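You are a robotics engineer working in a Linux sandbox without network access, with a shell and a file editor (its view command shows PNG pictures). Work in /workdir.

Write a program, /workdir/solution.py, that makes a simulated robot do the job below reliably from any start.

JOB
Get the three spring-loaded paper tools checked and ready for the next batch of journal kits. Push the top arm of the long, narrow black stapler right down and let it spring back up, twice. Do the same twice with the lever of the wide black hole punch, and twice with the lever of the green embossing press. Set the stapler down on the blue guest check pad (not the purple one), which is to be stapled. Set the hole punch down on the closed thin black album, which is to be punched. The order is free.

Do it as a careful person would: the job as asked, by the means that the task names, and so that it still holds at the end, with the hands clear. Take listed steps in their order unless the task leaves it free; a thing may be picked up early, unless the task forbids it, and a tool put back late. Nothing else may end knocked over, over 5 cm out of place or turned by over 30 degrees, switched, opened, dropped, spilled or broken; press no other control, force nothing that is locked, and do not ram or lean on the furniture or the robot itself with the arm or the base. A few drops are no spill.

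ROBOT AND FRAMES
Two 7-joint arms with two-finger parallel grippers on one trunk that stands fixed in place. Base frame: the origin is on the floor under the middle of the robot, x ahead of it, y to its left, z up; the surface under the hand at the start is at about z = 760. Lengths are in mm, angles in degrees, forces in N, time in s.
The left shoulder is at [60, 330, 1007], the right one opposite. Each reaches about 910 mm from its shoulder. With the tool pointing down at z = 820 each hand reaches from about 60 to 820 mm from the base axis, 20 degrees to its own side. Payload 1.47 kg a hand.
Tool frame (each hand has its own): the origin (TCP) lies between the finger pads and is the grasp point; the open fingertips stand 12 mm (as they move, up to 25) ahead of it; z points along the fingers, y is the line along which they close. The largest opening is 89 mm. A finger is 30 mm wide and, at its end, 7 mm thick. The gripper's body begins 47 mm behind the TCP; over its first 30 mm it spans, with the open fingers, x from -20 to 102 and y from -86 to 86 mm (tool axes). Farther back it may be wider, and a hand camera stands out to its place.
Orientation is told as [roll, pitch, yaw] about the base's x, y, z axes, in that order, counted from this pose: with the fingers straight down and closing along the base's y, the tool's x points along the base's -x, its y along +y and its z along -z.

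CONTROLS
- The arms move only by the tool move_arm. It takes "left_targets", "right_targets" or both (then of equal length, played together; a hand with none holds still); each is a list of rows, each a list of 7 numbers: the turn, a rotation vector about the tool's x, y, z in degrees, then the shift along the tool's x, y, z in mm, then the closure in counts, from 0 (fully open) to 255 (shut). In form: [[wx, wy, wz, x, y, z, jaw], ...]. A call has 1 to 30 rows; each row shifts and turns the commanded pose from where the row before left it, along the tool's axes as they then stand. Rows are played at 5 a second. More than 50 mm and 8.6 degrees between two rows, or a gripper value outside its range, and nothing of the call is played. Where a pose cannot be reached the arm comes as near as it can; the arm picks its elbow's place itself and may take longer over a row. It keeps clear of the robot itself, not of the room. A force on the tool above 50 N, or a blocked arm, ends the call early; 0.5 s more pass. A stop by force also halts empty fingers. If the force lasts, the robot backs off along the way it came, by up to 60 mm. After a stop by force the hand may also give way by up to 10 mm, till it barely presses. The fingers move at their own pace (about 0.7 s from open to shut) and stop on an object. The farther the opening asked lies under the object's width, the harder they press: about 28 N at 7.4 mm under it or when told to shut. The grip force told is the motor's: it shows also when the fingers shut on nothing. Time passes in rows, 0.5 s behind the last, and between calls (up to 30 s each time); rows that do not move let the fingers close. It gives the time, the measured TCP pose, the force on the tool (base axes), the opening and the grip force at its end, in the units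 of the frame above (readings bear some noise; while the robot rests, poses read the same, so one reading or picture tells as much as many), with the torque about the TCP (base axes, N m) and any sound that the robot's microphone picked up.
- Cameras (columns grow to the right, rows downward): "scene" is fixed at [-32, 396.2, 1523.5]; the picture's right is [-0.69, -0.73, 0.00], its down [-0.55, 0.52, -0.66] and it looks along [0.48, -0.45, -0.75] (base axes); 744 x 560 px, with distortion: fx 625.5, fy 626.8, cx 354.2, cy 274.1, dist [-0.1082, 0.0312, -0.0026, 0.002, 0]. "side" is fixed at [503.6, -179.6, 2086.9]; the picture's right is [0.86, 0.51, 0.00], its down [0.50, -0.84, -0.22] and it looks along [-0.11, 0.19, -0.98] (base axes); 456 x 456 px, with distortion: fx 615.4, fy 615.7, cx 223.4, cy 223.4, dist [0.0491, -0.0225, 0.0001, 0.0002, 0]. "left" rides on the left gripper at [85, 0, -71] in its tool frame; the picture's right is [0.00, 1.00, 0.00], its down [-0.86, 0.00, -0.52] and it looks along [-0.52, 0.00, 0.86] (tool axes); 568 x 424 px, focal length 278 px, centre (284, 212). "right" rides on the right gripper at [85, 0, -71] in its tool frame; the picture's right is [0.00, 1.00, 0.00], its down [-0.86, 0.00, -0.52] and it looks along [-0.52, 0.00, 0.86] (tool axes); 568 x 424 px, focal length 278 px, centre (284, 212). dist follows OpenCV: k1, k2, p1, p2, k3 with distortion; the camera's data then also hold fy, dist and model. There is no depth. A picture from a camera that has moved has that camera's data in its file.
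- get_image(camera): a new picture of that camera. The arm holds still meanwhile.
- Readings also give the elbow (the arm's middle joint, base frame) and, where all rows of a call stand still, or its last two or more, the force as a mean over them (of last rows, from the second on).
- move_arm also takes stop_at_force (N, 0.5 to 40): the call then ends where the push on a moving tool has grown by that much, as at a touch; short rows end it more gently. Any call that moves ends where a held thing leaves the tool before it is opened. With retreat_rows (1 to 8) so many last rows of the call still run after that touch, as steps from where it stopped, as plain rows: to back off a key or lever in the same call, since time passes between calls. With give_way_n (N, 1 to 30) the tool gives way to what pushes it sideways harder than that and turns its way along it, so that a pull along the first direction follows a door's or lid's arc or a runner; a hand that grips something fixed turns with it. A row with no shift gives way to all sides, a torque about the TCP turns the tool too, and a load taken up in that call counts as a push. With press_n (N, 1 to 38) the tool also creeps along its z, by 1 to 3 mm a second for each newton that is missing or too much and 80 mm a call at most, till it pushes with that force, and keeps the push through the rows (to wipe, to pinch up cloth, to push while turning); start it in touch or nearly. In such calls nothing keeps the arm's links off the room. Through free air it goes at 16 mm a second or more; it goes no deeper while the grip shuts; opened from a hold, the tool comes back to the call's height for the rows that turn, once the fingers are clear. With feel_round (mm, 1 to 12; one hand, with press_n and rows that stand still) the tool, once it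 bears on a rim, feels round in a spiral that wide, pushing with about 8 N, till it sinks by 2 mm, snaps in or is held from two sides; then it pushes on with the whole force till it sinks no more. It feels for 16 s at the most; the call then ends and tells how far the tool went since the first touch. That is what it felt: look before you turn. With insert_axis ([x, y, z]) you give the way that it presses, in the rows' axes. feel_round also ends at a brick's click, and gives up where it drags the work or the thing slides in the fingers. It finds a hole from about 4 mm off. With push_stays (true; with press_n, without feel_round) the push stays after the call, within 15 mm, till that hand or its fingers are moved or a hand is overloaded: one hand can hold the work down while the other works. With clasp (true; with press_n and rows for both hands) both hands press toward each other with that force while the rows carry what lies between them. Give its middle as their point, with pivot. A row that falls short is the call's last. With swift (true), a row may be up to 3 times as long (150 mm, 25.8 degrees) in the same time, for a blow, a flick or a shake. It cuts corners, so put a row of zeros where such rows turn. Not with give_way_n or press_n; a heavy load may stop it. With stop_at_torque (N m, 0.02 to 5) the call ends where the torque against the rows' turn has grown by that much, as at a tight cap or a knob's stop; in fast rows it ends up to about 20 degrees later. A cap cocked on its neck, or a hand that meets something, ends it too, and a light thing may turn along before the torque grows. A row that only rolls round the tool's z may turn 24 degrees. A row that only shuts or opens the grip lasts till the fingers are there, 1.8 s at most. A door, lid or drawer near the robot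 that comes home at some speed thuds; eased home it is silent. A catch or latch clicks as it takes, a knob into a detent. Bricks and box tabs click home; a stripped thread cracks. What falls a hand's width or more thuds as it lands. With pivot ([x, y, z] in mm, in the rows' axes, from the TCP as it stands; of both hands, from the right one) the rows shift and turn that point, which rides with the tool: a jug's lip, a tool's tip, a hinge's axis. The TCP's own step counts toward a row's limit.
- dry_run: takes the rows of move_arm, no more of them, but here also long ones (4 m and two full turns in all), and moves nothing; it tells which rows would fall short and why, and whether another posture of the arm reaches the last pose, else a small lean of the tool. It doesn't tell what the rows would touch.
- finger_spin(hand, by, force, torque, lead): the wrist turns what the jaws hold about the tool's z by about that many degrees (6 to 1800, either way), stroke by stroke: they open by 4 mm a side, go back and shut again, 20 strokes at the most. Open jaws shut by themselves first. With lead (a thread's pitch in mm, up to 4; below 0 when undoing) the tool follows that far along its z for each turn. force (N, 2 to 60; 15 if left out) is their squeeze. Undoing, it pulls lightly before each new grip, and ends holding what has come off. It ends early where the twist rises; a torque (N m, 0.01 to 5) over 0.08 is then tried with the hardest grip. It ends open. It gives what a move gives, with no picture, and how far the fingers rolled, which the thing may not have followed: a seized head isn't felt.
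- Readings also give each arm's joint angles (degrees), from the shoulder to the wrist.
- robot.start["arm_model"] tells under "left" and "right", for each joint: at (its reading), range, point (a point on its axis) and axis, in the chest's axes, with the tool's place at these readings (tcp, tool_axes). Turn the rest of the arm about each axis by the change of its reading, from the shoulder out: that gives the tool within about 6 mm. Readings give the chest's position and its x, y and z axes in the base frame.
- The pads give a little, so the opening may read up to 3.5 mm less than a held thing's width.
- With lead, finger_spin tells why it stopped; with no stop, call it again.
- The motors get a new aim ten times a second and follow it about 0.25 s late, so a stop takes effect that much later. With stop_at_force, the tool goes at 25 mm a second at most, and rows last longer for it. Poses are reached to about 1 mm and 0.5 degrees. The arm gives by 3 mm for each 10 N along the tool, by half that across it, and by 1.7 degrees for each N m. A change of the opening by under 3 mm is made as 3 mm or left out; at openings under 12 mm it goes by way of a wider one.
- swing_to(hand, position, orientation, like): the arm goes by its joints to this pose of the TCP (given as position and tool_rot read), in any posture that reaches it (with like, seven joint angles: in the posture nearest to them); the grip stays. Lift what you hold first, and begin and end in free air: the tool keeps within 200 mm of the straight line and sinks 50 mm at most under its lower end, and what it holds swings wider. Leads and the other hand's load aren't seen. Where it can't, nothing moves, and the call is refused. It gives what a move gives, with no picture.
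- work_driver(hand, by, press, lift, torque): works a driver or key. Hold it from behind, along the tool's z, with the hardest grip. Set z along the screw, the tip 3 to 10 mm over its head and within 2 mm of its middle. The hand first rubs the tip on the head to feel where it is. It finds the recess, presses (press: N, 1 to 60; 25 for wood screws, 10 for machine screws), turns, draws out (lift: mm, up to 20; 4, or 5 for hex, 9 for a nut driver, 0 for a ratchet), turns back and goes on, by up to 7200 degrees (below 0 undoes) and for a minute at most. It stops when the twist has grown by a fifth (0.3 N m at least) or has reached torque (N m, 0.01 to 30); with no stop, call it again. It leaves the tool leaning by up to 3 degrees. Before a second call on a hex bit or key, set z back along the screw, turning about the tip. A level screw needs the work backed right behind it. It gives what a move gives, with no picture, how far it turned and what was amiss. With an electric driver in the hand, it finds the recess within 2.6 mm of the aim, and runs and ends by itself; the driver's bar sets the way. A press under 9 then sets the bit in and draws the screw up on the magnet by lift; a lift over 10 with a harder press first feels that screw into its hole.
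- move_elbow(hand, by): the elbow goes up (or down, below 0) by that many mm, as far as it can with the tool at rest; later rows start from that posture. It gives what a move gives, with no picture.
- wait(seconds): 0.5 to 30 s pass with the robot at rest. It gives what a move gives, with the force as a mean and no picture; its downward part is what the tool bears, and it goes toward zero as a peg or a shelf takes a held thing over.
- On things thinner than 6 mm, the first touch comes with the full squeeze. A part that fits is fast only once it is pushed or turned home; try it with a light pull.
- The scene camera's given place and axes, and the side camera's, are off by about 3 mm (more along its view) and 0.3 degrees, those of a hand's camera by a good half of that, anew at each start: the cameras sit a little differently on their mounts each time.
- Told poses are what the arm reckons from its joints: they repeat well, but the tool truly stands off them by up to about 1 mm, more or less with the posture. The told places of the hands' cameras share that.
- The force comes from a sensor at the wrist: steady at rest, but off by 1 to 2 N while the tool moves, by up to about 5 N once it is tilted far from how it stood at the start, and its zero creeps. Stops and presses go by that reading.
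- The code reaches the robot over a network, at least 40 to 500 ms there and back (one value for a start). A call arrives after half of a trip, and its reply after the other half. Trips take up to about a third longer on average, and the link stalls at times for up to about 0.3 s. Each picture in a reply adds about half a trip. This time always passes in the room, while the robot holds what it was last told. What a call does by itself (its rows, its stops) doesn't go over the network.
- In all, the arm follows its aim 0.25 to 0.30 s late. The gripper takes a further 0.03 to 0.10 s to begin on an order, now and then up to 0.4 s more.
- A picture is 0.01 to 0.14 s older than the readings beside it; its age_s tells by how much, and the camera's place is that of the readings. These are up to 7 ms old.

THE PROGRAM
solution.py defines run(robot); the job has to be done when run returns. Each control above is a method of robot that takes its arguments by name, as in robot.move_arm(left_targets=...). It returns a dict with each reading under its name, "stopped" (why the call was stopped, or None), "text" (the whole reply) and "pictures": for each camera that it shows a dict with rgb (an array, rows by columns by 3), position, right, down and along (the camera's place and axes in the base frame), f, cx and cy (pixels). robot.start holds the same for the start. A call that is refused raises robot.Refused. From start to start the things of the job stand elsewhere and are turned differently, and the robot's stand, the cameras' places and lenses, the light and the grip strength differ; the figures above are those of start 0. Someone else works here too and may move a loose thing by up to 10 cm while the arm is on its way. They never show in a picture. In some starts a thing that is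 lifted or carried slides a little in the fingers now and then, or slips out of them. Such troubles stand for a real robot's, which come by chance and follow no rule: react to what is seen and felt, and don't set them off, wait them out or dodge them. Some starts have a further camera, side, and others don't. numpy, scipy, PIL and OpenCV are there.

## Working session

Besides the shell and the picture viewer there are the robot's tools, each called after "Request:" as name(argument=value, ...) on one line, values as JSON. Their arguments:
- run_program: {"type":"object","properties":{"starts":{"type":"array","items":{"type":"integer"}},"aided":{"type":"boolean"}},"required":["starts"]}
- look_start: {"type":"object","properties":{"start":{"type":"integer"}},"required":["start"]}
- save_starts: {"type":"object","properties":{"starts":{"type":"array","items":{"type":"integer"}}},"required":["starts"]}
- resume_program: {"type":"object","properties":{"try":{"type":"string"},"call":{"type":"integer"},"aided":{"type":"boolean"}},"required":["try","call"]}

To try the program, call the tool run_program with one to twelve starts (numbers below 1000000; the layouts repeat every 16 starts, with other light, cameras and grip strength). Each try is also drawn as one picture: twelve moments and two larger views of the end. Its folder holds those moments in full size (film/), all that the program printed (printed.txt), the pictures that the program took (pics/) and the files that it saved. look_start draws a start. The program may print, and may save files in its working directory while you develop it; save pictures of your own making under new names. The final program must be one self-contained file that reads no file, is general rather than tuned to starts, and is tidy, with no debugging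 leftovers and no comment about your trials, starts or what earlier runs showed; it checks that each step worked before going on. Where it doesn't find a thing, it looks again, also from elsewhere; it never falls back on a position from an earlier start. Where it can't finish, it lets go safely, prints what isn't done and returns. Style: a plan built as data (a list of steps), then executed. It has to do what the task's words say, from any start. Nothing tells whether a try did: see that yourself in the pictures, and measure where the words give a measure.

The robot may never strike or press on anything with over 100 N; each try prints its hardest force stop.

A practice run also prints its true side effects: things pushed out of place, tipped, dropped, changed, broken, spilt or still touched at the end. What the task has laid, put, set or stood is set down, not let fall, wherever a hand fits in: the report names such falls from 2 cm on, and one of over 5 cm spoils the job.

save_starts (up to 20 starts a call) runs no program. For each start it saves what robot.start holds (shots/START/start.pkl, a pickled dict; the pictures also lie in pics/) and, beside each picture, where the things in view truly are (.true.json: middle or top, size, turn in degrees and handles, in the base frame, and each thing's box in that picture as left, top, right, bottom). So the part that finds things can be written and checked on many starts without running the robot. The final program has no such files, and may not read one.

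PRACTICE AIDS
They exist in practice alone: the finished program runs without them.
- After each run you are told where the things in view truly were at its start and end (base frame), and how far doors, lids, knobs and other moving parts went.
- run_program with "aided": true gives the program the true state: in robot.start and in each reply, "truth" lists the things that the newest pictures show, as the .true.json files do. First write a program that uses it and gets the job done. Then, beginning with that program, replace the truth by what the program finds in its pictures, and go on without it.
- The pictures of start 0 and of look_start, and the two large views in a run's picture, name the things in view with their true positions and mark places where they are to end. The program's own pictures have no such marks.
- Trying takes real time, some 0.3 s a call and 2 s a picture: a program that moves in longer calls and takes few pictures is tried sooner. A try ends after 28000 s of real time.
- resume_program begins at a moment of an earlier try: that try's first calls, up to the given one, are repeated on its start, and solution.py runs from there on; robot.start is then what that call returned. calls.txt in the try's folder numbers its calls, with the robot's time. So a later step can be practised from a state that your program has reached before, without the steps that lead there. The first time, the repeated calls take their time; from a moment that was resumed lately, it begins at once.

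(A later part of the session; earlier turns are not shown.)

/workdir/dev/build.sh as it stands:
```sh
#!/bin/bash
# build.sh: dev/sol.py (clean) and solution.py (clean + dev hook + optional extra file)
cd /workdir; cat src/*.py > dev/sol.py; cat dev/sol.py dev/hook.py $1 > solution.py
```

```bash
cd /workdir && cat src/e_plan.py dev/hook.py dev/sub.py dev/common.py; dev/build.sh
```

```text
# ---------------------------------------------------------------- choosing hands, grips and ways

def dotted(parts):
    """Points spread over some convex parts."""
    dots = [share * part[:, None] + (1 - share) * part for part in parts for share in (0.25, 0.5)]
    return np.unique(np.round(np.vstack([dot.reshape(-1, 3) for dot in dots]) / 4), axis=0) * 4


def clearance(points, obstacles):
    """The least distance from some points to the parts of the given things."""
    least = np.inf
    for thing, place in obstacles.items():
        local = place.to_local(points)
        for part in thing.looks[0][1]:
            outside = np.maximum(np.maximum(part.min(0) - local, local - part.max(0)), 0)
            least = min(least, np.linalg.norm(outside, axis=-1).min())
    return least


def arm_is_clear(model, track, obstacles):
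    """Whether wrist and forearm keep off the obstacles in all these postures."""
    spots = []
    for joints in track:
        tcp, tool, points, _ = model.forward(joints)
        spots += [tcp - 170 * tool[:, 2], tcp - 240 * tool[:, 2], points[4], 0.7 * points[4] + 0.3 * points[3]]
    return clearance(np.array(spots), obstacles) > 70


def line(start, end, step=40.0, twist=7.5):
    """Evenly spaced poses on the straight way from one pose to another, without the first."""
    rotation = turn_between(start[1], end[1])
    count = int(max(1, np.ceil(np.linalg.norm(end[0] - start[0]) / step),
                    np.ceil(np.linalg.norm(rotation) / twist)))
    return [(start[0] + share * (end[0] - start[0]),
             start[1] @ Rotation.from_rotvec(share * rotation, degrees=True).as_matrix())
            for share in np.arange(1, count + 1) / count]


def shifted(pose, shift):
    return pose[0] + shift, pose[1]


def overhead(pose):
    """The pose in free air, above a working pose, where swings begin and end."""
    return np.array([pose[0][0], pose[0][1], max(pose[0][2], DESK_Z + 220)]), pose[1]


@dataclass(frozen=True)
class Grip:
    """A way to take a thing, in the thing's axes."""
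    point: tuple         # of the TCP
    heading: float
    lean: float
    entry: tuple         # where the TCP comes from, counted from the point
    opening: float
    width: float         # what the opening reads when the thing is held
    cost: float

    def pose(self, place):
        return place.to_base(self.point), place.axes @ tool_axes(self.heading, self.lean)

    def entry_pose(self, place):
        return place.to_base(np.add(self.point, self.entry)), self.pose(place)[1]

    def hand_dots(self, width):
        """Points on the gripper, in the thing's axes."""
        return dotted(gripper_parts(width)) @ tool_axes(self.heading, self.lean).T + self.point


def stapler_grips():
    """Across the top arm; a leaning hand reaches farther and holds nearer to its own end."""
    for heading, (lean, along, height, cost) in itertools.product(
            (0.0, 180.0), ((0, 0, 42, 0.3), (25, 4, 44, 0.0), (40, 14, 46, 0.3), (52, 24, 47, 0.8))):
        ahead = turn("z", heading)[:, 0]
        yield Grip(tuple(height * UP - along * ahead), heading, lean,
                   tuple(65 * UP - 20 * ahead), opening=72.0, width=34.0, cost=cost)


def punch_grips():
    """From either side across the rear block, one finger between the base and the lever."""
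    finger, tip, floor, roof, side = 30.0, 22.0, 19.3, 57.0, 53.5
    for heading, (lean, cost) in itertools.product((0.0, 180.0), ((64, 0.0), (57, 0.3), (50, 0.9), (46, 1.8))):
        axes, ahead = tool_axes(heading, lean), turn("z", heading)[:, 0]
        depth = (roof - floor - finger / np.sin(np.radians(lean))) * np.tan(np.radians(lean))
        low_corner = np.array([0.0, 21.0, floor]) - (side - depth) * ahead
        yield Grip(tuple(low_corner + axes @ [finger / 2, 0, -tip]), heading, lean,
                   tuple(-(depth + finger * np.cos(np.radians(lean)) + 14) * ahead), opening=62.0, width=44.0, cost=cost)


@dataclass(frozen=True, eq=False)
class Load:
    """A thing that is to be carried."""
    thing: Thing
    grips: tuple
    weight: float
    turns: tuple         # (turn relative to what it is set on, cost)


STAPLER_LOAD = Load(STAPLER, tuple(stapler_grips()), 2.7, tuple(
    (base + off, abs(off) / 8) for base in (90, -90) for off in (0, 8, -8)))
PUNCH_LOAD = Load(PUNCH, tuple(punch_grips()), 4.0, tuple(
    (base + off, abs(off) / 12) for base in (0, 90, 180, 270) for off in (0, 15, -15, 30, -30)))


def seat(support, place, angle):
    """The place of a thing that stands in the middle of a support."""
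    return Place(place.x, place.y, place.z + support.size[2], wrap(place.yaw + angle))


def route(start, goal, height, via, spin):
    """Places along a level way at some height, from above the start to above the goal."""
    corners = np.array([(start.x, start.y), *via, (goal.x, goal.y)])
    walked = np.append(0, np.cumsum(np.linalg.norm(np.diff(corners, axis=0), axis=1) + 1e-6))
    count = int(max(walked[-1] / 22, abs(spin) / 6, 1)) + 1
    return [Place(*(np.interp(share * walked[-1], walked, corners[:, k]) for k in (0, 1)),
                  height, start.yaw + share * spin) for share in np.linspace(0, 1, count + 1)]


def routes(start, goal):
    """Ways from start to goal, the low and the short ones first."""
    low = max(start.z + 75 * np.hypot(*start.slope), goal.z) + 20
    middle = np.array([start.x + goal.x, start.y + goal.y]) / 2
    across = turn("z", bearing(goal.origin - start.origin))[:2, 1]
    vias = [[]] + [[middle + off * across] for off in (50, -50, 100, -100, 160, -160)
                   if min(start.x, goal.x) < (middle + off * across)[0] < max(start.x, goal.x)]
    short = wrap(goal.yaw - start.yaw)
    for height, via in [(low, via) for via in vias] + [(DESK_Z + 85, []), (DESK_Z + 120, [])]:
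        for spin in (short, short - np.copysign(360, short)):
            if abs(spin) < 270:
                yield route(start, goal, height, via, spin)


def clear_route(model, joints, load, grip, start, goal, obstacles):
    """The first way along which the arm gets the load past the obstacles, with its postures."""
    dots = np.vstack([grip.hand_dots(grip.width), dotted([box(
        *((-size / 2, size / 2) for size in load.thing.size[:2]), (0, load.thing.size[2]))])])
    for places in routes(start, goal):
        if clearance(np.vstack([place.to_base(dots) for place in places]), obstacles) < 15:
            continue
        track = model.follow(joints, [grip.pose(place) for place in (*places, goal)])
        if track and arm_is_clear(model, track, obstacles):
            return places, track
    return None, None


@dataclass(frozen=True, eq=False)
class Carry:
    hand: str
    grip: Grip
    angle: float         # the load's turn relative to its support
    posture: np.ndarray  # of the arm overhead, before it goes down to the load
    cost: float


def hand_fits(grip, place, obstacles):
    """Whether the open hand gets to and from a grip without meeting an obstacle."""
    dots = grip.hand_dots(grip.opening)
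    return clearance(np.vstack([place.to_base(dots + share * np.array(grip.entry))
                                for share in (0.0, 0.5, 1.0)]), obstacles) > 9


def plan_carries(models, load, start, goals, obstacles):
    """Workable ways to carry the load to one of the goals {angle: (place, cost)}, best first."""
    plans = []
    for (hand, model), grip in itertools.product(models.items(), load.grips):
        if not hand_fits(grip, start, obstacles):
            continue
        entry = grip.entry_pose(start)
        for strain, joints in model.postures(grip.pose(start))[:2]:
            way_in = model.follow(joints, [entry, *line(entry, overhead(entry), 70.0)])
            if not way_in or not arm_is_clear(model, [joints, *way_in], obstacles):
                continue
            for angle, (goal, cost) in goals.items():
                tcp, tool = grip.pose(goal)
                sideways = abs(wrap(goal.yaw + grip.heading - bearing(tcp - model.shoulder)))
                if (np.linalg.norm(tcp - 247 * tool[:, 2] - model.shoulder) < 715
                        and hand_fits(grip, goal, obstacles)):
                    plans.append((strain + grip.cost + cost + (sideways / 90) ** 2,
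                                  hand, grip, angle, joints, way_in[-1]))
    carries = []
    for cost, hand, grip, angle, joints, posture in sorted(plans, key=lambda plan: plan[0])[:60]:
        if len(carries) >= 3 and cost > carries[2].cost:
            break
        places, track = clear_route(models[hand], joints, load, grip, start, goals[angle][0], obstacles)
        if places:
            cost += max(map(models[hand].strain, track)) + 2.0 * (places[0].z > DESK_Z + 50)
            carries = sorted([*carries, Carry(hand, grip, angle, posture, cost)], key=lambda c: c.cost)
    return carries




# ================= dev hook (not part of the final file)
import pickle as _pk, time as _tm
np.set_printoptions(precision=1, suppress=True, linewidth=200)
_LOG = []; _T = {}; _OUT = []
import builtins as _bi, io as _io
def print(*a, **k):
    f = _io.StringIO(); _bi.print(*a, file=f, **k); t = f.getvalue(); _OUT.append(t)
    if not t.startswith('  ') and not t.startswith('done'): _bi.print(t, end='')
def _note(rep):
    for t in rep.get('truth', None) or []:
        n = t['name']
        if n == 'guest check pad':
            if t['centre'][2] < 768: continue
            n = 'blue guest check pad'
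        _T[n] = t
def _held(rep, h):
    out = ' '.join(l for l in rep['text'].splitlines() if 'sound' in l.lower() or 'heard' in l.lower())
    if rep[h+'_position'][2] < 900 and rep[h+'_width'] > 1:
        c = [t for t in rep.get('truth', None) or [] if t['name'] in ('stapler', 'hole punch') and np.linalg.norm(np.subtract(t['centre'], rep[h+'_position'])) < 110]
        for t in c: out += f" | {t['name'][:2]} {np.array(t['centre'])} y{t['yaw']:.0f} t{t['tilt']} f{t['foot_top_z'][0]:.0f}"
    return out
class _Spy:
    def __init__(s, r): s.r = r; s.start = r.start; s.Refused = r.Refused; s.last = r.start; _note(r.start)
    def __getattr__(s, name):
        f = getattr(s.r, name)
        def g(**kw):
            try: rep = f(**kw)
            except s.r.Refused as e:
                print('  REFUSED', name, e); raise
            _note(rep)
            if name == 'get_image':
                c = kw['camera']; rd = {k: v for k, v in s.last.items() if k not in ('pictures', 'truth', 'arm_model')}
                _LOG.append((c, rep['pictures'][c], rd, dict(_T)))
            elif name == 'dry_run':
                if 'every row' not in rep['text']: print('  DRY', rep['text'][:400])
            else:
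                s.last = rep
                h = kw.get('hand') or ('left' if 'left_targets' in kw else 'right')
                print(f"  {rep['time_s']:6.1f} {name[:5]} {h[0]} n={len(kw.get(h+'_targets', []))} p={np.array(rep[h+'_position'])} F={np.array(rep[h+'_ft_force'])} T={rep[h+'_wrist_torque']} w={rep[h+'_width']}", np.array(rep[h+'_joint angles']).round() if name == 'swing_to' else '', rep['stopped'] or '', _held(rep, h))
            return rep
        return g
_search = search
def search(thing, views, area, z, *a, **k):
    r = _search(thing, views, area, z, *a, **k)
    t = _T.get(thing.name)
    if r:
        b = r[0]; p = b.place
        others = [q.score for q in r if q.place.distance(p) > 12 or abs(wrap(q.place.yaw - p.yaw, thing.period)) > 10]
        err = f"err {p.x-t['centre'][0]:.1f},{p.y-t['centre'][1]:.1f},{wrap(p.yaw-t['yaw'],thing.period):.1f}" if t else ''
        print(f"  see#{len(_LOG)} {thing.name[:9]} v{len(views)} ({p.x:.0f},{p.y:.0f},{p.z:.0f},{p.yaw:.0f}) {b.score:.2f}/{max(others+[0]):.2f} {err}")
    else: print('  see', thing.name, 'none')
    return r
_run = run
def run(robot):
    try:
        spy = _Spy(robot); _run(spy)
    finally:
        open('dev.txt', 'w').write(''.join(_OUT))
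        _pk.dump(({k: v for k, v in robot.start.items() if k != 'pictures'}, _LOG), open('log.pkl', 'wb'))
def sub(p,a,b):
    p='/workdir/'+p; s=open(p).read(); assert s.count(a)==1,(p,s.count(a),a); open(p,'w').write(s.replace(a,b))
def between(p,a,b,new):
    p='/workdir/'+p; s=open(p).read(); i=s.index(a); j=s.index(b,i) if b else len(s); open(p,'w').write(s[:i]+new+s[j:])
import pickle, json, glob, os, numpy as np, cv2
def load(s):
    d=pickle.load(open(f'/workdir/shots/{s}/start.pkl','rb'))
    T={}
    for f in sorted(glob.glob(f'/workdir/shots/{s}/pics/*.true.json')):
        for t in json.load(open(f))['things']:
            T.setdefault(t['name'],t)
    return d,T
def save(name,rgb):
    cv2.imwrite(f'/workdir/view/{name}.png',np.ascontiguousarray(rgb[...,::-1]))
def tile(ims,cols):
    h=max(i.shape[0] for i in ims); w=max(i.shape[1] for i in ims)
    rows=(len(ims)+cols-1)//cols
    out=np.zeros((rows*h,cols*w,3),np.uint8)
    for k,i in enumerate(ims):
        out[(k//cols)*h:(k//cols)*h+i.shape[0],(k%cols)*w:(k%cols)*w+i.shape[1]]=i
    return out
def project(p,X):
    d=np.asarray(X,float)-p['position']
    z=d@p['along']; x=d@p['right']/z; y=d@p['down']/z
    if 'dist' in p:
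        k1,k2,p1,p2,k3=p['dist']; r2=x*x+y*y; g=1+k1*r2+k2*r2**2+k3*r2**3
        x,y=x*g+2*p1*x*y+p2*(r2+2*x*x),y*g+p1*(r2+2*y*y)+2*p2*x*y
    return np.stack([p['f']*x+p['cx'],p.get('fy',p['f'])*y+p['cy']],-1)
def Rz(a):
    c,s=np.cos(np.radians(a)),np.sin(np.radians(a)); return np.array([[c,-s,0],[s,c,0],[0,0,1]])
def rect(p,O,U,V,ur,vr,sc=5,gamma=.6,grid=10):
    u=np.arange(ur[0],ur[1],1/sc); v=np.arange(vr[1],vr[0],-1/sc)
    X=np.asarray(O)+u[None,:,None]*np.asarray(U)+v[:,None,None]*np.asarray(V)
    m=project(p,X).astype(np.float32)
    im=cv2.remap(p['rgb'],m[...,0],m[...,1],cv2.INTER_CUBIC)
    im=(255*(im/255.)**gamma).astype(np.uint8)
    if grid:
      for a in range(int(np.ceil(ur[0]/grid))*grid,ur[1],grid):
        for b in range(int(np.ceil(vr[0]/grid))*grid,vr[1],grid):
            cv2.circle(im,(int((a-ur[0])*sc),int((vr[1]-b)*sc)),2 if a*b==0 else 1,(255,0,0) if a*b==0 else (0,255,0),-1)
        if a%20==0: cv2.putText(im,str(a),(int((a-ur[0])*sc)-8,12),0,.4,(255,255,0),1)
      for b in range(int(np.ceil(vr[0]/grid))*grid,vr[1],grid):
        cv2.putText(im,str(b),(0,int((vr[1]-b)*sc)+4),0,.4,(255,255,0),1)
    return im
def truth_places(s):
    import sol
    out={}
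    for f in sorted(glob.glob(f'/workdir/shots/{s}/pics/*.true.json')):
        for t in json.load(open(f))['things']:
            n=t['name']
            if n=='guest check pad':
                if t['centre'][2]<768: continue
                n='blue guest check pad'
            for th in sol.THINGS:
                if th.name==n: out[n]=sol.Place(t['centre'][0],t['centre'][1],760+th.rests_at,t['yaw'])
    return out
def overlay(view,rgb,thing,place,zoom=3,half=110):
    c=view.project(place.origin+[0,0,25]); r=int(half*view.pixels_per_mm(place.origin))
    z=zoom*100/(2*r)
    M=np.array([[z,0,-(c[0]-r)*z],[0,z,-(c[1]-r)*z]])
    im=(rgb*(0.6+0.4*view.clear[...,None])).astype(np.uint8)
    im=cv2.warpAffine(im,M,(zoom*100,zoom*100),flags=cv2.INTER_CUBIC); im=(255*(im/255.)**.7).astype(np.uint8)
    for tint,parts in thing.looks:
        P,px,n=view.outline(parts,place,5/z)
        for q in px@M[:,:2].T+M[:,2]: cv2.circle(im,(int(round(q[0])),int(round(q[1]))),0 if zoom<4 else 1,(255,0,0),-1)
    return im
def run_log(folder):
    import sol
    start,log=pickle.load(open(f'/workdir/runs/{folder}/log.pkl','rb'))
    models={h:sol.ArmModel(start,h) for h in sol.HANDS}
    def get(k):
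        c,p,rd,T=log[k-1]
        return sol.View(p,sol.robot_parts(models,rd,c)),p['rgb'],{n:sol.Place(t['centre'][0],t['centre'][1],t['foot_top_z'][0],t['yaw']) for n,t in T.items() if 'foot_top_z' in t and 'yaw' in t},c
    return get,len(log)
```

Request:
run_program(starts=[38,41,42,44], aided=true)

```text
start 38: the program ran to its end; ended at 248 s after 119 calls; force stops 0; side effects: none; picture: runs/010_start38/film.png
truly, at the start (base frame, mm): stapler arm middle [500.0, 189.0, 801.0], turned to -0.0 degrees (shut 0.0, open 9.0); hole punch lever middle [383.0, 29.0, 818.0], turned to -0.0 degrees (shut 0.0, open 16.0); embossing press lever middle [467.0, -330.0, 808.0], turned to -13.0 degrees (shut -13.0, open 0.0); stapler middle [500.0, 188.0, 776.0], turned 94.0 degrees; guest check pad middle [730.0, -47.0, 771.0], turned -126.0 degrees; hole punch middle [374.0, 33.0, 779.0], turned 66.0 degrees; black album middle [676.0, -184.0, 766.0], turned 88.0 degrees; embossing press middle [485.0, -330.0, 781.0], turned -90.0 degrees
truly, at the end (base frame, mm): stapler arm middle [729.0, -47.0, 815.0], turned to -0.0 degrees (shut 0.0, open 9.0); hole punch lever middle [679.0, -194.0, 830.0], turned to -0.0 degrees (shut 0.0, open 16.0); embossing press lever middle [468.0, -330.0, 808.0], turned to -13.0 degrees (shut -13.0, open 0.0); stapler middle [728.0, -46.0, 790.0], turned -36.0 degrees; guest check pad middle [730.0, -47.0, 770.0], turned -126.0 degrees; hole punch middle [679.0, -184.0, 791.0], turned 1.0 degrees; black album middle [676.0, -184.0, 766.0], turned 87.0 degrees; embossing press middle [485.0, -330.0, 781.0], turned -90.0 degrees
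truly, parts that move: stapler arm turns from 0 (shut) to 9 (open) degrees: -0 at the start, -0 to 9 on the way, -0 at the end; hole punch lever turns from 0 (shut) to 16 (open) degrees: -0 at the start, -0 to 16 on the way, -0 at the end; embossing press lever turns from -13 (shut) to 0 (open) degrees: -13 at the start, -13 to 0 on the way, -13 at the end; top check of the blue pad turns from 0 (shut) to 170 (open) degrees: -0 at the start, -0 to -0 on the way, -0 at the end; top check of the purple pad turns from 0 (shut) to 170 (open) degrees: -0 at the start, -0 to -0 on the way, -0 at the end; black album cover turns from 0 (shut) to 178 (open) degrees: -0 at the start, -0 to -0 on the way, -0 at the end

start 41: the program ran to its end; ended at 244 s after 120 calls; force stops 0; side effects: none; picture: runs/010_start41/film.png
truly, at the start (base frame, mm): stapler arm middle [569.0, 428.0, 801.0], turned to -0.0 degrees (shut 0.0, open 9.0); hole punch lever middle [451.0, 116.0, 818.0], turned to -0.0 degrees (shut 0.0, open 16.0); embossing press lever middle [518.0, -180.0, 808.0], turned to -13.0 degrees (shut -13.0, open 0.0); stapler middle [569.0, 427.0, 776.0], turned 76.0 degrees; guest check pad middle [780.0, 103.0, 771.0], turned -126.0 degrees; hole punch middle [446.0, 125.0, 779.0], turned 28.0 degrees; black album middle [726.0, -34.0, 766.0], turned 88.0 degrees; embossing press middle [535.0, -180.0, 781.0], turned -90.0 degrees; black album cover middle [726.0, -31.0, 771.0], turned to -0.0 degrees (shut 0.0, open 178.0); kraft backing card middle [725.0, -235.0, 760.0], turned -92.0 degrees
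truly, at the end (base frame, mm): stapler arm middle [779.0, 107.0, 815.0], turned to -0.0 degrees (shut 0.0, open 9.0); hole punch lever middle [739.0, -32.0, 830.0], turned to -0.0 degrees (shut 0.0, open 16.0); embossing press lever middle [518.0, -180.0, 808.0], turned to -13.0 degrees (shut -13.0, open 0.0); stapler middle [781.0, 107.0, 790.0], turned 144.0 degrees; guest check pad middle [780.0, 103.0, 770.0], turned -126.0 degrees; hole punch middle [729.0, -31.0, 791.0], turned 84.0 degrees; black album middle [726.0, -34.0, 766.0], turned 88.0 degrees
truly, parts that move: stapler arm turns from 0 (shut) to 9 (open) degrees: -0 at the start, -0 to 9 on the way, -0 at the end; hole punch lever turns from 0 (shut) to 16 (open) degrees: -0 at the start, -0 to 16 on the way, -0 at the end; embossing press lever turns from -13 (shut) to 0 (open) degrees: -13 at the start, -13 to 0 on the way, -13 at the end; black album cover turns from 0 (shut) to 178 (open) degrees: -0 at the start, -0 to -0 on the way, -0 at the end; top check of the blue pad turns from 0 (shut) to 170 (open) degrees: -0 at the start, -0 to -0 on the way, -0 at the end; top check of the purple pad turns from 0 (shut) to 170 (open) degrees: -0 at the start, -0 to -0 on the way, -0 at the end

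start 42: the program ran to its end; ended at 147 s after 77 calls; force stops 0; side effects: none; picture: runs/010_start42/film.png
truly, at the start (base frame, mm): stapler arm middle [437.0, 422.0, 801.0], turned to -0.0 degrees (shut 0.0, open 9.0); hole punch lever middle [485.0, 124.0, 818.0], turned to -0.0 degrees (shut 0.0, open 16.0); embossing press lever middle [468.0, -180.0, 808.0], turned to -13.0 degrees (shut -13.0, open 0.0); stapler middle [437.0, 421.0, 776.0], turned 95.0 degrees; guest check pad middle [730.0, 103.0, 771.0], turned -126.0 degrees; hole punch middle [487.0, 134.0, 779.0], turned -13.0 degrees; black album middle [718.0, -75.0, 766.0], turned 92.0 degrees; embossing press middle [485.0, -180.0, 781.0], turned -90.0 degrees; sleigh envelope middle [704.0, 326.0, 765.0], turned -113.0 degrees; grey receipt card middle [724.0, 413.0, 769.0], turned -92.0 degrees; teddy bear envelope middle [743.0, 318.0, 766.0], turned -113.0 degrees; manila tag card middle [724.0, 466.0, 768.0], turned -80.0 degrees; black album cover middle [718.0, -72.0, 771.0], turned to -0.0 degrees (shut 0.0, open 178.0); kraft backing card middle [675.0, -235.0, 760.0], turned -92.0 degrees
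truly, at the end (base frame, mm): stapler arm middle [728.0, 102.0, 815.0], turned to -0.0 degrees (shut 0.0, open 9.0); hole punch lever middle [485.0, 124.0, 818.0], turned to -0.0 degrees (shut 0.0, open 16.0); embossing press lever middle [468.0, -180.0, 808.0], turned to -13.0 degrees (shut -13.0, open 0.0); stapler middle [729.0, 102.0, 789.0], turned 144.0 degrees; guest check pad middle [730.0, 103.0, 770.0], turned -126.0 degrees; hole punch middle [487.0, 134.0, 779.0], turned -13.0 degrees; black album middle [718.0, -75.0, 766.0], turned 92.0 degrees
truly, parts that move: stapler arm turns from 0 (shut) to 9 (open) degrees: -0 at the start, -0 to 9 on the way, -0 at the end; hole punch lever turns from 0 (shut) to 16 (open) degrees: -0 at the start, -0 to -0 on the way, -0 at the end; embossing press lever turns from -13 (shut) to 0 (open) degrees: -13 at the start, -13 to 0 on the way, -13 at the end; black album cover turns from 0 (shut) to 178 (open) degrees: -0 at the start, -0 to -0 on the way, -0 at the end; top check of the blue pad turns from 0 (shut) to 170 (open) degrees: -0 at the start, -0 to -0 on the way, -0 at the end; top check of the purple pad turns from 0 (shut) to 170 (open) degrees: -0 at the start, -0 to -0 on the way, -0 at the end
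work the lever of the hole punch 2 times: no hand gets there
work the lever of the hole punch 2 times: no hand gets there
work the lever of the hole punch 2 times: no hand gets there
work the lever of the hole punch 2 times: no hand gets there
work the lever of the hole punch 2 times: no hand gets there
work the lever of the hole punch 2 times: no hand gets there
work the lever of the hole punch 2 times: no hand gets there
work the lever of the hole punch 2 times: no hand gets there
work the lever of the hole punch 2 times: no hand gets there
NOT DONE: work the lever of the hole punch 2 times (no hand gets there)

start 44: the program ran to its end; ended at 304 s after 162 calls; force stops 0; side effects: none; picture: runs/010_start44/film.png
truly, at the start (base frame, mm): stapler arm middle [372.0, 152.0, 801.0], turned to -0.0 degrees (shut 0.0, open 9.0); hole punch lever middle [487.0, -127.0, 818.0], turned to -0.0 degrees (shut 0.0, open 16.0); embossing press lever middle [467.0, -330.0, 808.0], turned to -13.0 degrees (shut -13.0, open 0.0); stapler middle [373.0, 153.0, 776.0], turned -114.0 degrees; guest check pad middle [730.0, -47.0, 771.0], turned -126.0 degrees; hole punch middle [483.0, -117.0, 779.0], turned 20.0 degrees; black album middle [652.0, -230.0, 766.0], turned -180.0 degrees; embossing press middle [485.0, -330.0, 781.0], turned -90.0 degrees; black album cover middle [648.0, -230.0, 771.0], turned to -0.0 degrees (shut 0.0, open 178.0); kraft backing card middle [675.0, -385.0, 760.0], turned -92.0 degrees
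truly, at the end (base frame, mm): stapler arm middle [731.0, -45.0, 815.0], turned to -0.0 degrees (shut 0.0, open 9.0); hole punch lever middle [657.0, -238.0, 830.0], turned to -0.0 degrees (shut 0.0, open 16.0); embossing press lever middle [468.0, -330.0, 808.0], turned to -13.0 degrees (shut -13.0, open 0.0); stapler middle [733.0, -46.0, 790.0], turned 145.0 degrees; guest check pad middle [730.0, -47.0, 770.0], turned -126.0 degrees; hole punch middle [657.0, -228.0, 791.0], turned 0.0 degrees; black album middle [652.0, -230.0, 766.0], turned -180.0 degrees; embossing press middle [485.0, -330.0, 781.0], turned -90.0 degrees
truly, parts that move: stapler arm turns from 0 (shut) to 9 (open) degrees: -0 at the start, -0 to 9 on the way, -0 at the end; hole punch lever turns from 0 (shut) to 16 (open) degrees: -0 at the start, -0 to 16 on the way, -0 at the end; embossing press lever turns from -13 (shut) to 0 (open) degrees: -13 at the start, -13 to 0 on the way, -13 at the end; black album cover turns from 0 (shut) to 178 (open) degrees: -0 at the start, -0 to -0 on the way, -0 at the end; top check of the blue pad turns from 0 (shut) to 170 (open) degrees: -0 at the start, -0 to -0 on the way, -0 at the end; top check of the purple pad turns from 0 (shut) to 170 (open) degrees: -0 at the start, -0 to -0 on the way, -0 at the end
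set the stapler on the blue guest check pad: the stapler was stopped on its way: stopped in row 6 (left hand): the force on the tool changed by as much as was asked; the commanded pose now lies on the row's line, as far along as the tool got
set the stapler on the blue guest check pad: the stapler slipped out of the fingers
```

```bash
cd /workdir && cat runs/010_start42/dev.txt | cut -c1-220
```

```text
     3.0 swing l n=0 p=[ 344.8  190.1 1139.7] F=[ 0.3  0.4 -0.1] T=[-0.04, 0.02, -0.03] w=88.8 [ 44. -56.  -1. 144. -29.  66.  49.]  
     7.6 swing r n=0 p=[ 345.2 -190.2 1139.7] F=[ 0.1  0.3 -0.2] T=[-0.05, 0.0, -0.02] w=88.8 [ 44. -56.  -1. 144. -29.  65.  49.]  
    12.1 swing r n=0 p=[ 380.1 -450.6 1129.9] F=[0.5 0.5 0. ] T=[-0.06, 0.05, 0.01] w=88.8 [ -44.  -27.  -12.  133.   54.   93. -110.]  
    16.1 swing l n=0 p=[ 379.9  450.4 1130.1] F=[-0.3  0.2  0. ] T=[-0.02, -0.04, 0.01] w=88.8 [ -43.  -27.  -13.  133.   54.   93. -110.]  
  see#6 black alb v6 (717,-77,760,92) 0.98/0.61 err -1.1,-1.9,-0.4
  see#6 blue gues v6 (730,101,768,-126) 0.78/0.58 err 0.2,-1.6,0.4
  see#6 embossing v6 (484,-182,760,-90) 0.66/0.43 err -1.2,-1.9,0.2
  see#6 hole punc v6 (688,-85,772,-177) 0.46/0.42 err 201.1,-219.0,-163.8
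  see#6 stapler v6 (437,421,760,95) 0.84/0.74 err 0.2,0.2,0.1
    25.7 swing l n=0 p=[442.5 366.7 979.9] F=[0.1 0.  0. ] T=[0.01, 0.0, 0.0] w=88.8 [-12. -17.   6. 132.   2.  65.  -2.]  
  see#7 stapler v1 (438,420,760,95) 1.04/0.63 err 0.5,-0.5,0.1
    28.0 move_ l n=3 p=[441.8 364.8 909.1] F=[-0.1 -0.1 -0.1] T=[0.02, -0.02, -0.01] w=0.0   
    31.1 move_ l n=5 p=[441.2 365.2 865.3] F=[ 0.1 -0.1  0. ] T=[0.03, 0.0, -0.01] w=0.0   
  see#8 stapler v1 (436,422,760,95) 0.96/0.51 err -0.6,1.5,0.2
    35.3 move_ l n=9 p=[441.7 366.2 825.2] F=[-3.1 -3.2 11.2] T=[-0.04, 0.1, 0.02] w=0.0   heard: thud
    37.4 move_ l n=7 p=[440.6 367.6 837.7] F=[0.2 0.8 1.3] T=[0.04, 0.01, -0.01] w=0.0   
    39.7 move_ l n=8 p=[440.8 367.  865.6] F=[-0.3 -0.1 -0.3] T=[0.02, -0.05, 0.0] w=0.0   
  see#9 stapler v1 (437,424,760,95) 0.96/0.50 err -0.2,2.6,0.2
    43.9 move_ l n=9 p=[441.8 367.3 825.5] F=[-3.3 -3.3 11.2] T=[-0.03, 0.06, 0.0] w=0.0   heard: thud
    46.0 move_ l n=7 p=[441.1 368.5 838. ] F=[-0.7  0.5  1.4] T=[0.0, -0.01, 0.0] w=0.0   
    48.3 move_ l n=8 p=[441.  368.4 865.1] F=[-0.2  0.1 -0.3] T=[-0.01, -0.04, 0.0] w=0.0   
work the lever of the hole punch 2 times: no hand gets there
    50.1 move_ l n=5 p=[440.9 368.5 980.6] F=[ 0.  -0.1 -0.3] T=[0.03, -0.01, -0.01] w=0.0   
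    53.2 swing l n=0 p=[ 379.6  449.7 1130. ] F=[-0.3  0.2 -0.2] T=[-0.04, -0.03, 0.0] w=0.0 [ -43.  -27.  -12.  133.   54.   93. -110.]  
  see#13 black alb v4 (716,-75,760,92) 1.11/0.70 err -1.9,0.1,-0.4
  see#13 blue gues v4 (729,101,768,-126) 0.94/0.61 err -0.6,-1.6,0.4
  see#13 embossing v4 (484,-182,760,-90) 0.80/0.43 err -1.2,-2.5,0.2
  see#13 hole punc v4 (691,-84,772,-177) 0.44/0.42 err 203.9,-217.8,-164.1
  see#13 stapler v4 (437,420,760,96) 0.94/0.69 err -0.2,-0.7,1.5
work the lever of the hole punch 2 times: no hand gets there
work the lever of the hole punch 2 times: no hand gets there
    59.6 swing r n=0 p=[ 426.5 -182.4  979.7] F=[ 0.2 -0.3  0. ] T=[0.05, 0.02, 0.01] w=88.8 [ 16. -15.   5. 130.   2.  65. -70.]  
  see#14 embossing v1 (485,-183,760,-90) 0.83/0.53 err 0.0,-2.8,-0.5
    61.5 move_ r n=3 p=[ 428.2 -182.4  909.3] F=[ 0.1  0.2 -0.1] T=[-0.03, 0.02, 0.0] w=0.0   
    63.2 move_ r n=4 p=[ 427.9 -182.9  898. ] F=[-0.2 -0.2 -0.1] T=[0.02, -0.02, 0.0] w=0.0   
  see#15 embossing v1 (485,-181,760,-90) 0.79/0.44 err 0.3,-0.8,-0.2
    67.9 move_ r n=10 p=[ 429.5 -180.4  850.4] F=[-5.5 -1.1 14.9] T=[0.0, 0.2, 0.01] w=0.0   heard: thud
    70.4 move_ r n=9 p=[ 429.1 -180.9  870.4] F=[ 2.6 -0.3  2. ] T=[0.05, 0.05, -0.01] w=0.0   
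    72.7 move_ r n=8 p=[ 428.8 -180.9  898.2] F=[ 0.2  0.  -0.2] T=[0.01, 0.02, 0.0] w=0.0   
  see#16 embossing v1 (485,-183,760,-90) 0.80/0.43 err 0.0,-3.1,-0.2
    77.4 move_ r n=10 p=[ 429.2 -182.5  850.5] F=[-5.5 -1.  15.7] T=[0.02, 0.25, 0.01] w=0.0   heard: thud
    79.9 move_ r n=9 p=[ 428.7 -183.3  870.8] F=[ 0.5 -0.3  2.5] T=[-0.02, 0.06, 0.01] w=0.0   
    82.2 move_ r n=8 p=[ 428.4 -183.3  897.8] F=[ 0.4 -0.4 -0.6] T=[0.07, 0.05, 0.0] w=0.0   
    83.7 move_ r n=4 p=[ 428.  -183.7  980.4] F=[ 0.7 -0.3 -0.3] T=[0.05, 0.11, 0.01] w=0.0   
    85.9 swing r n=0 p=[ 379.8 -450.3 1129.8] F=[ 0.1  0.2 -0.4] T=[0.01, -0.03, 0.01] w=0.0 [ -44.  -27.  -12.  133.   54.   93. -110.]  
  see#20 black alb v4 (716,-75,760,92) 1.11/0.68 err -1.9,0.1,-0.4
  see#20 blue gues v4 (729,101,768,-126) 0.94/0.61 err -0.6,-1.6,0.4
  see#20 embossing v4 (484,-182,760,-89) 0.80/0.43 err -1.2,-2.3,0.6
  see#20 hole punc v4 (690,-84,772,-177) 0.43/0.42 err 203.1,-217.8,-164.2
  see#20 stapler v4 (437,420,760,96) 0.93/0.69 err -0.2,-0.7,1.5
    92.1 swing l n=0 p=[434.  444.2 980. ] F=[-0.3  0.   0.2] T=[0.0, -0.03, 0.02] w=0.0 [ -26.   -9.   -4.  125.   23.   75. -122.]  
    94.0 move_ l n=3 p=[433.7 443.9 979.9] F=[-0.5 -0.3  0.1] T=[0.03, -0.06, 0.02] w=72.0   
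  see#21 stapler v1 (436,420,760,95) 0.94/0.81 err -0.7,-0.7,-0.1
    95.8 move_ l n=3 p=[434.8 444.2 909.8] F=[-0.2 -0.4  0.3] T=[0.05, -0.02, 0.01] w=72.0   
  see#22 stapler v1 (436,421,760,97) 0.67/0.60 err -1.0,0.1,1.9
    98.6 move_ l n=2 p=[432.8 445.  868.7] F=[-0.3 -0.3  0. ] T=[0.03, -0.03, 0.02] w=72.0    | st [437. 421. 776.] y95 t0 f760
  see#23 stapler v1 (436,421,760,97) 0.74/0.48 err -1.0,0.1,1.9
   103.2 move_ l n=6 p=[435.6 425.4 804.2] F=[-0.2 -0.1  0. ] T=[0.0, -0.04, 0.01] w=72.0    | st [437. 421. 776.] y95 t0 f760
   104.9 move_ l n=3 p=[435.7 425.5 804.5] F=[ 0.1 -1.1  2.5] T=[0.04, -0.01, 0.05] w=35.2    | st [436. 422. 776.] y96 t0 f760
   107.1 move_ l n=4 p=[435.2 425.8 825.8] F=[-0.2 -0.4 -2.4] T=[0.03, -0.03, 0.01] w=35.2    | st [436. 422. 797.] y96 t0 f780
   126.1 move_ l n=24 p=[724.9 103.9 837.6] F=[-0.3  0.  -2.2] T=[0.0, -0.05, 0.02] w=35.2    | st [729. 102. 809.] y144 t1 f792
  see#27 blue gues v4 (730,101,768,-126) 0.30/0.28 err 0.0,-1.9,0.1
   129.7 move_ l n=4 p=[725.5 103.7 822. ] F=[-0.3 -0.2 -2.1] T=[0.02, -0.04, 0.02] w=35.2    | st [729. 102. 793.] y144 t1 f777
   131.2 move_ l n=4 p=[725.7 103.6 820.1] F=[ 0.1  0.1 -2.1] T=[-0.02, 0.01, -0.02] w=35.2    | st [729. 102. 791.] y144 t1 f775
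   132.7 move_ l n=4 p=[725.5 103.7 818.6] F=[ 0.1 -0.1 -1.8] T=[0.01, 0.0, 0.0] w=35.2    | st [729. 102. 790.] y144 t1 f773
   134.2 move_ l n=4 p=[725.7 103.7 818.2] F=[ 0.1 -0.1  1.1] T=[-0.01, -0.03, 0.0] w=35.2    | st [729. 102. 789.] y144 t1 f773
   135.7 move_ l n=4 p=[725.9 103.9 818. ] F=[-0.4  0.   4.5] T=[0.14, 0.09, -0.01] w=35.2    | st [729. 102. 789.] y144 t0 f773
   138.2 move_ l n=3 p=[725.5 104.2 818.5] F=[ 0.  -0.2  0. ] T=[0.02, 0.0, 0.01] w=71.6    | st [729. 102. 789.] y144 t1 f773
   142.5 move_ l n=3 p=[703.9 119.6 898.8] F=[ 0.1 -0.2 -0.2] T=[0.02, -0.01, -0.01] w=71.6   
   144.0 move_ l n=4 p=[703.  118.8 979.6] F=[0. 0. 0.] T=[0.0, 0.01, -0.02] w=71.6   
   146.4 swing l n=0 p=[ 380.1  450.4 1129.9] F=[-0.3  0.1  0. ] T=[-0.02, -0.02, 0.0] w=71.6 [ -43.  -27.  -13.  133.   54.   93. -110.]  
  see#31 black alb v4 (716,-75,760,92) 1.12/0.69 err -1.9,0.1,-0.4
  see#31 blue gues v4 (729,101,768,-126) 0.85/0.42 err -0.6,-1.6,0.4
  see#31 embossing v4 (484,-182,760,-89) 0.80/0.43 err -1.2,-2.3,0.6
  see#31 hole punc v4 (688,-84,772,-175) 0.43/0.42 err 201.5,-217.8,-161.8
  see#31 stapler v4 (728,101,774,143) 0.99/0.80 err -0.8,-1.4,-1.1
work the lever of the hole punch 2 times: no hand gets there
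work the lever of the hole punch 2 times: no hand gets there
work the lever of the hole punch 2 times: no hand gets there
work the lever of the hole punch 2 times: no hand gets there
work the lever of the hole punch 2 times: no hand gets there
work the lever of the hole punch 2 times: no hand gets there
done: work the lever of the stapler 2 times
NOT DONE: work the lever of the hole punch 2 times (no hand gets there)
done: work the lever of the embossing press 2 times
done: set the hole punch on the black album
done: set the stapler on the blue guest check pad
```

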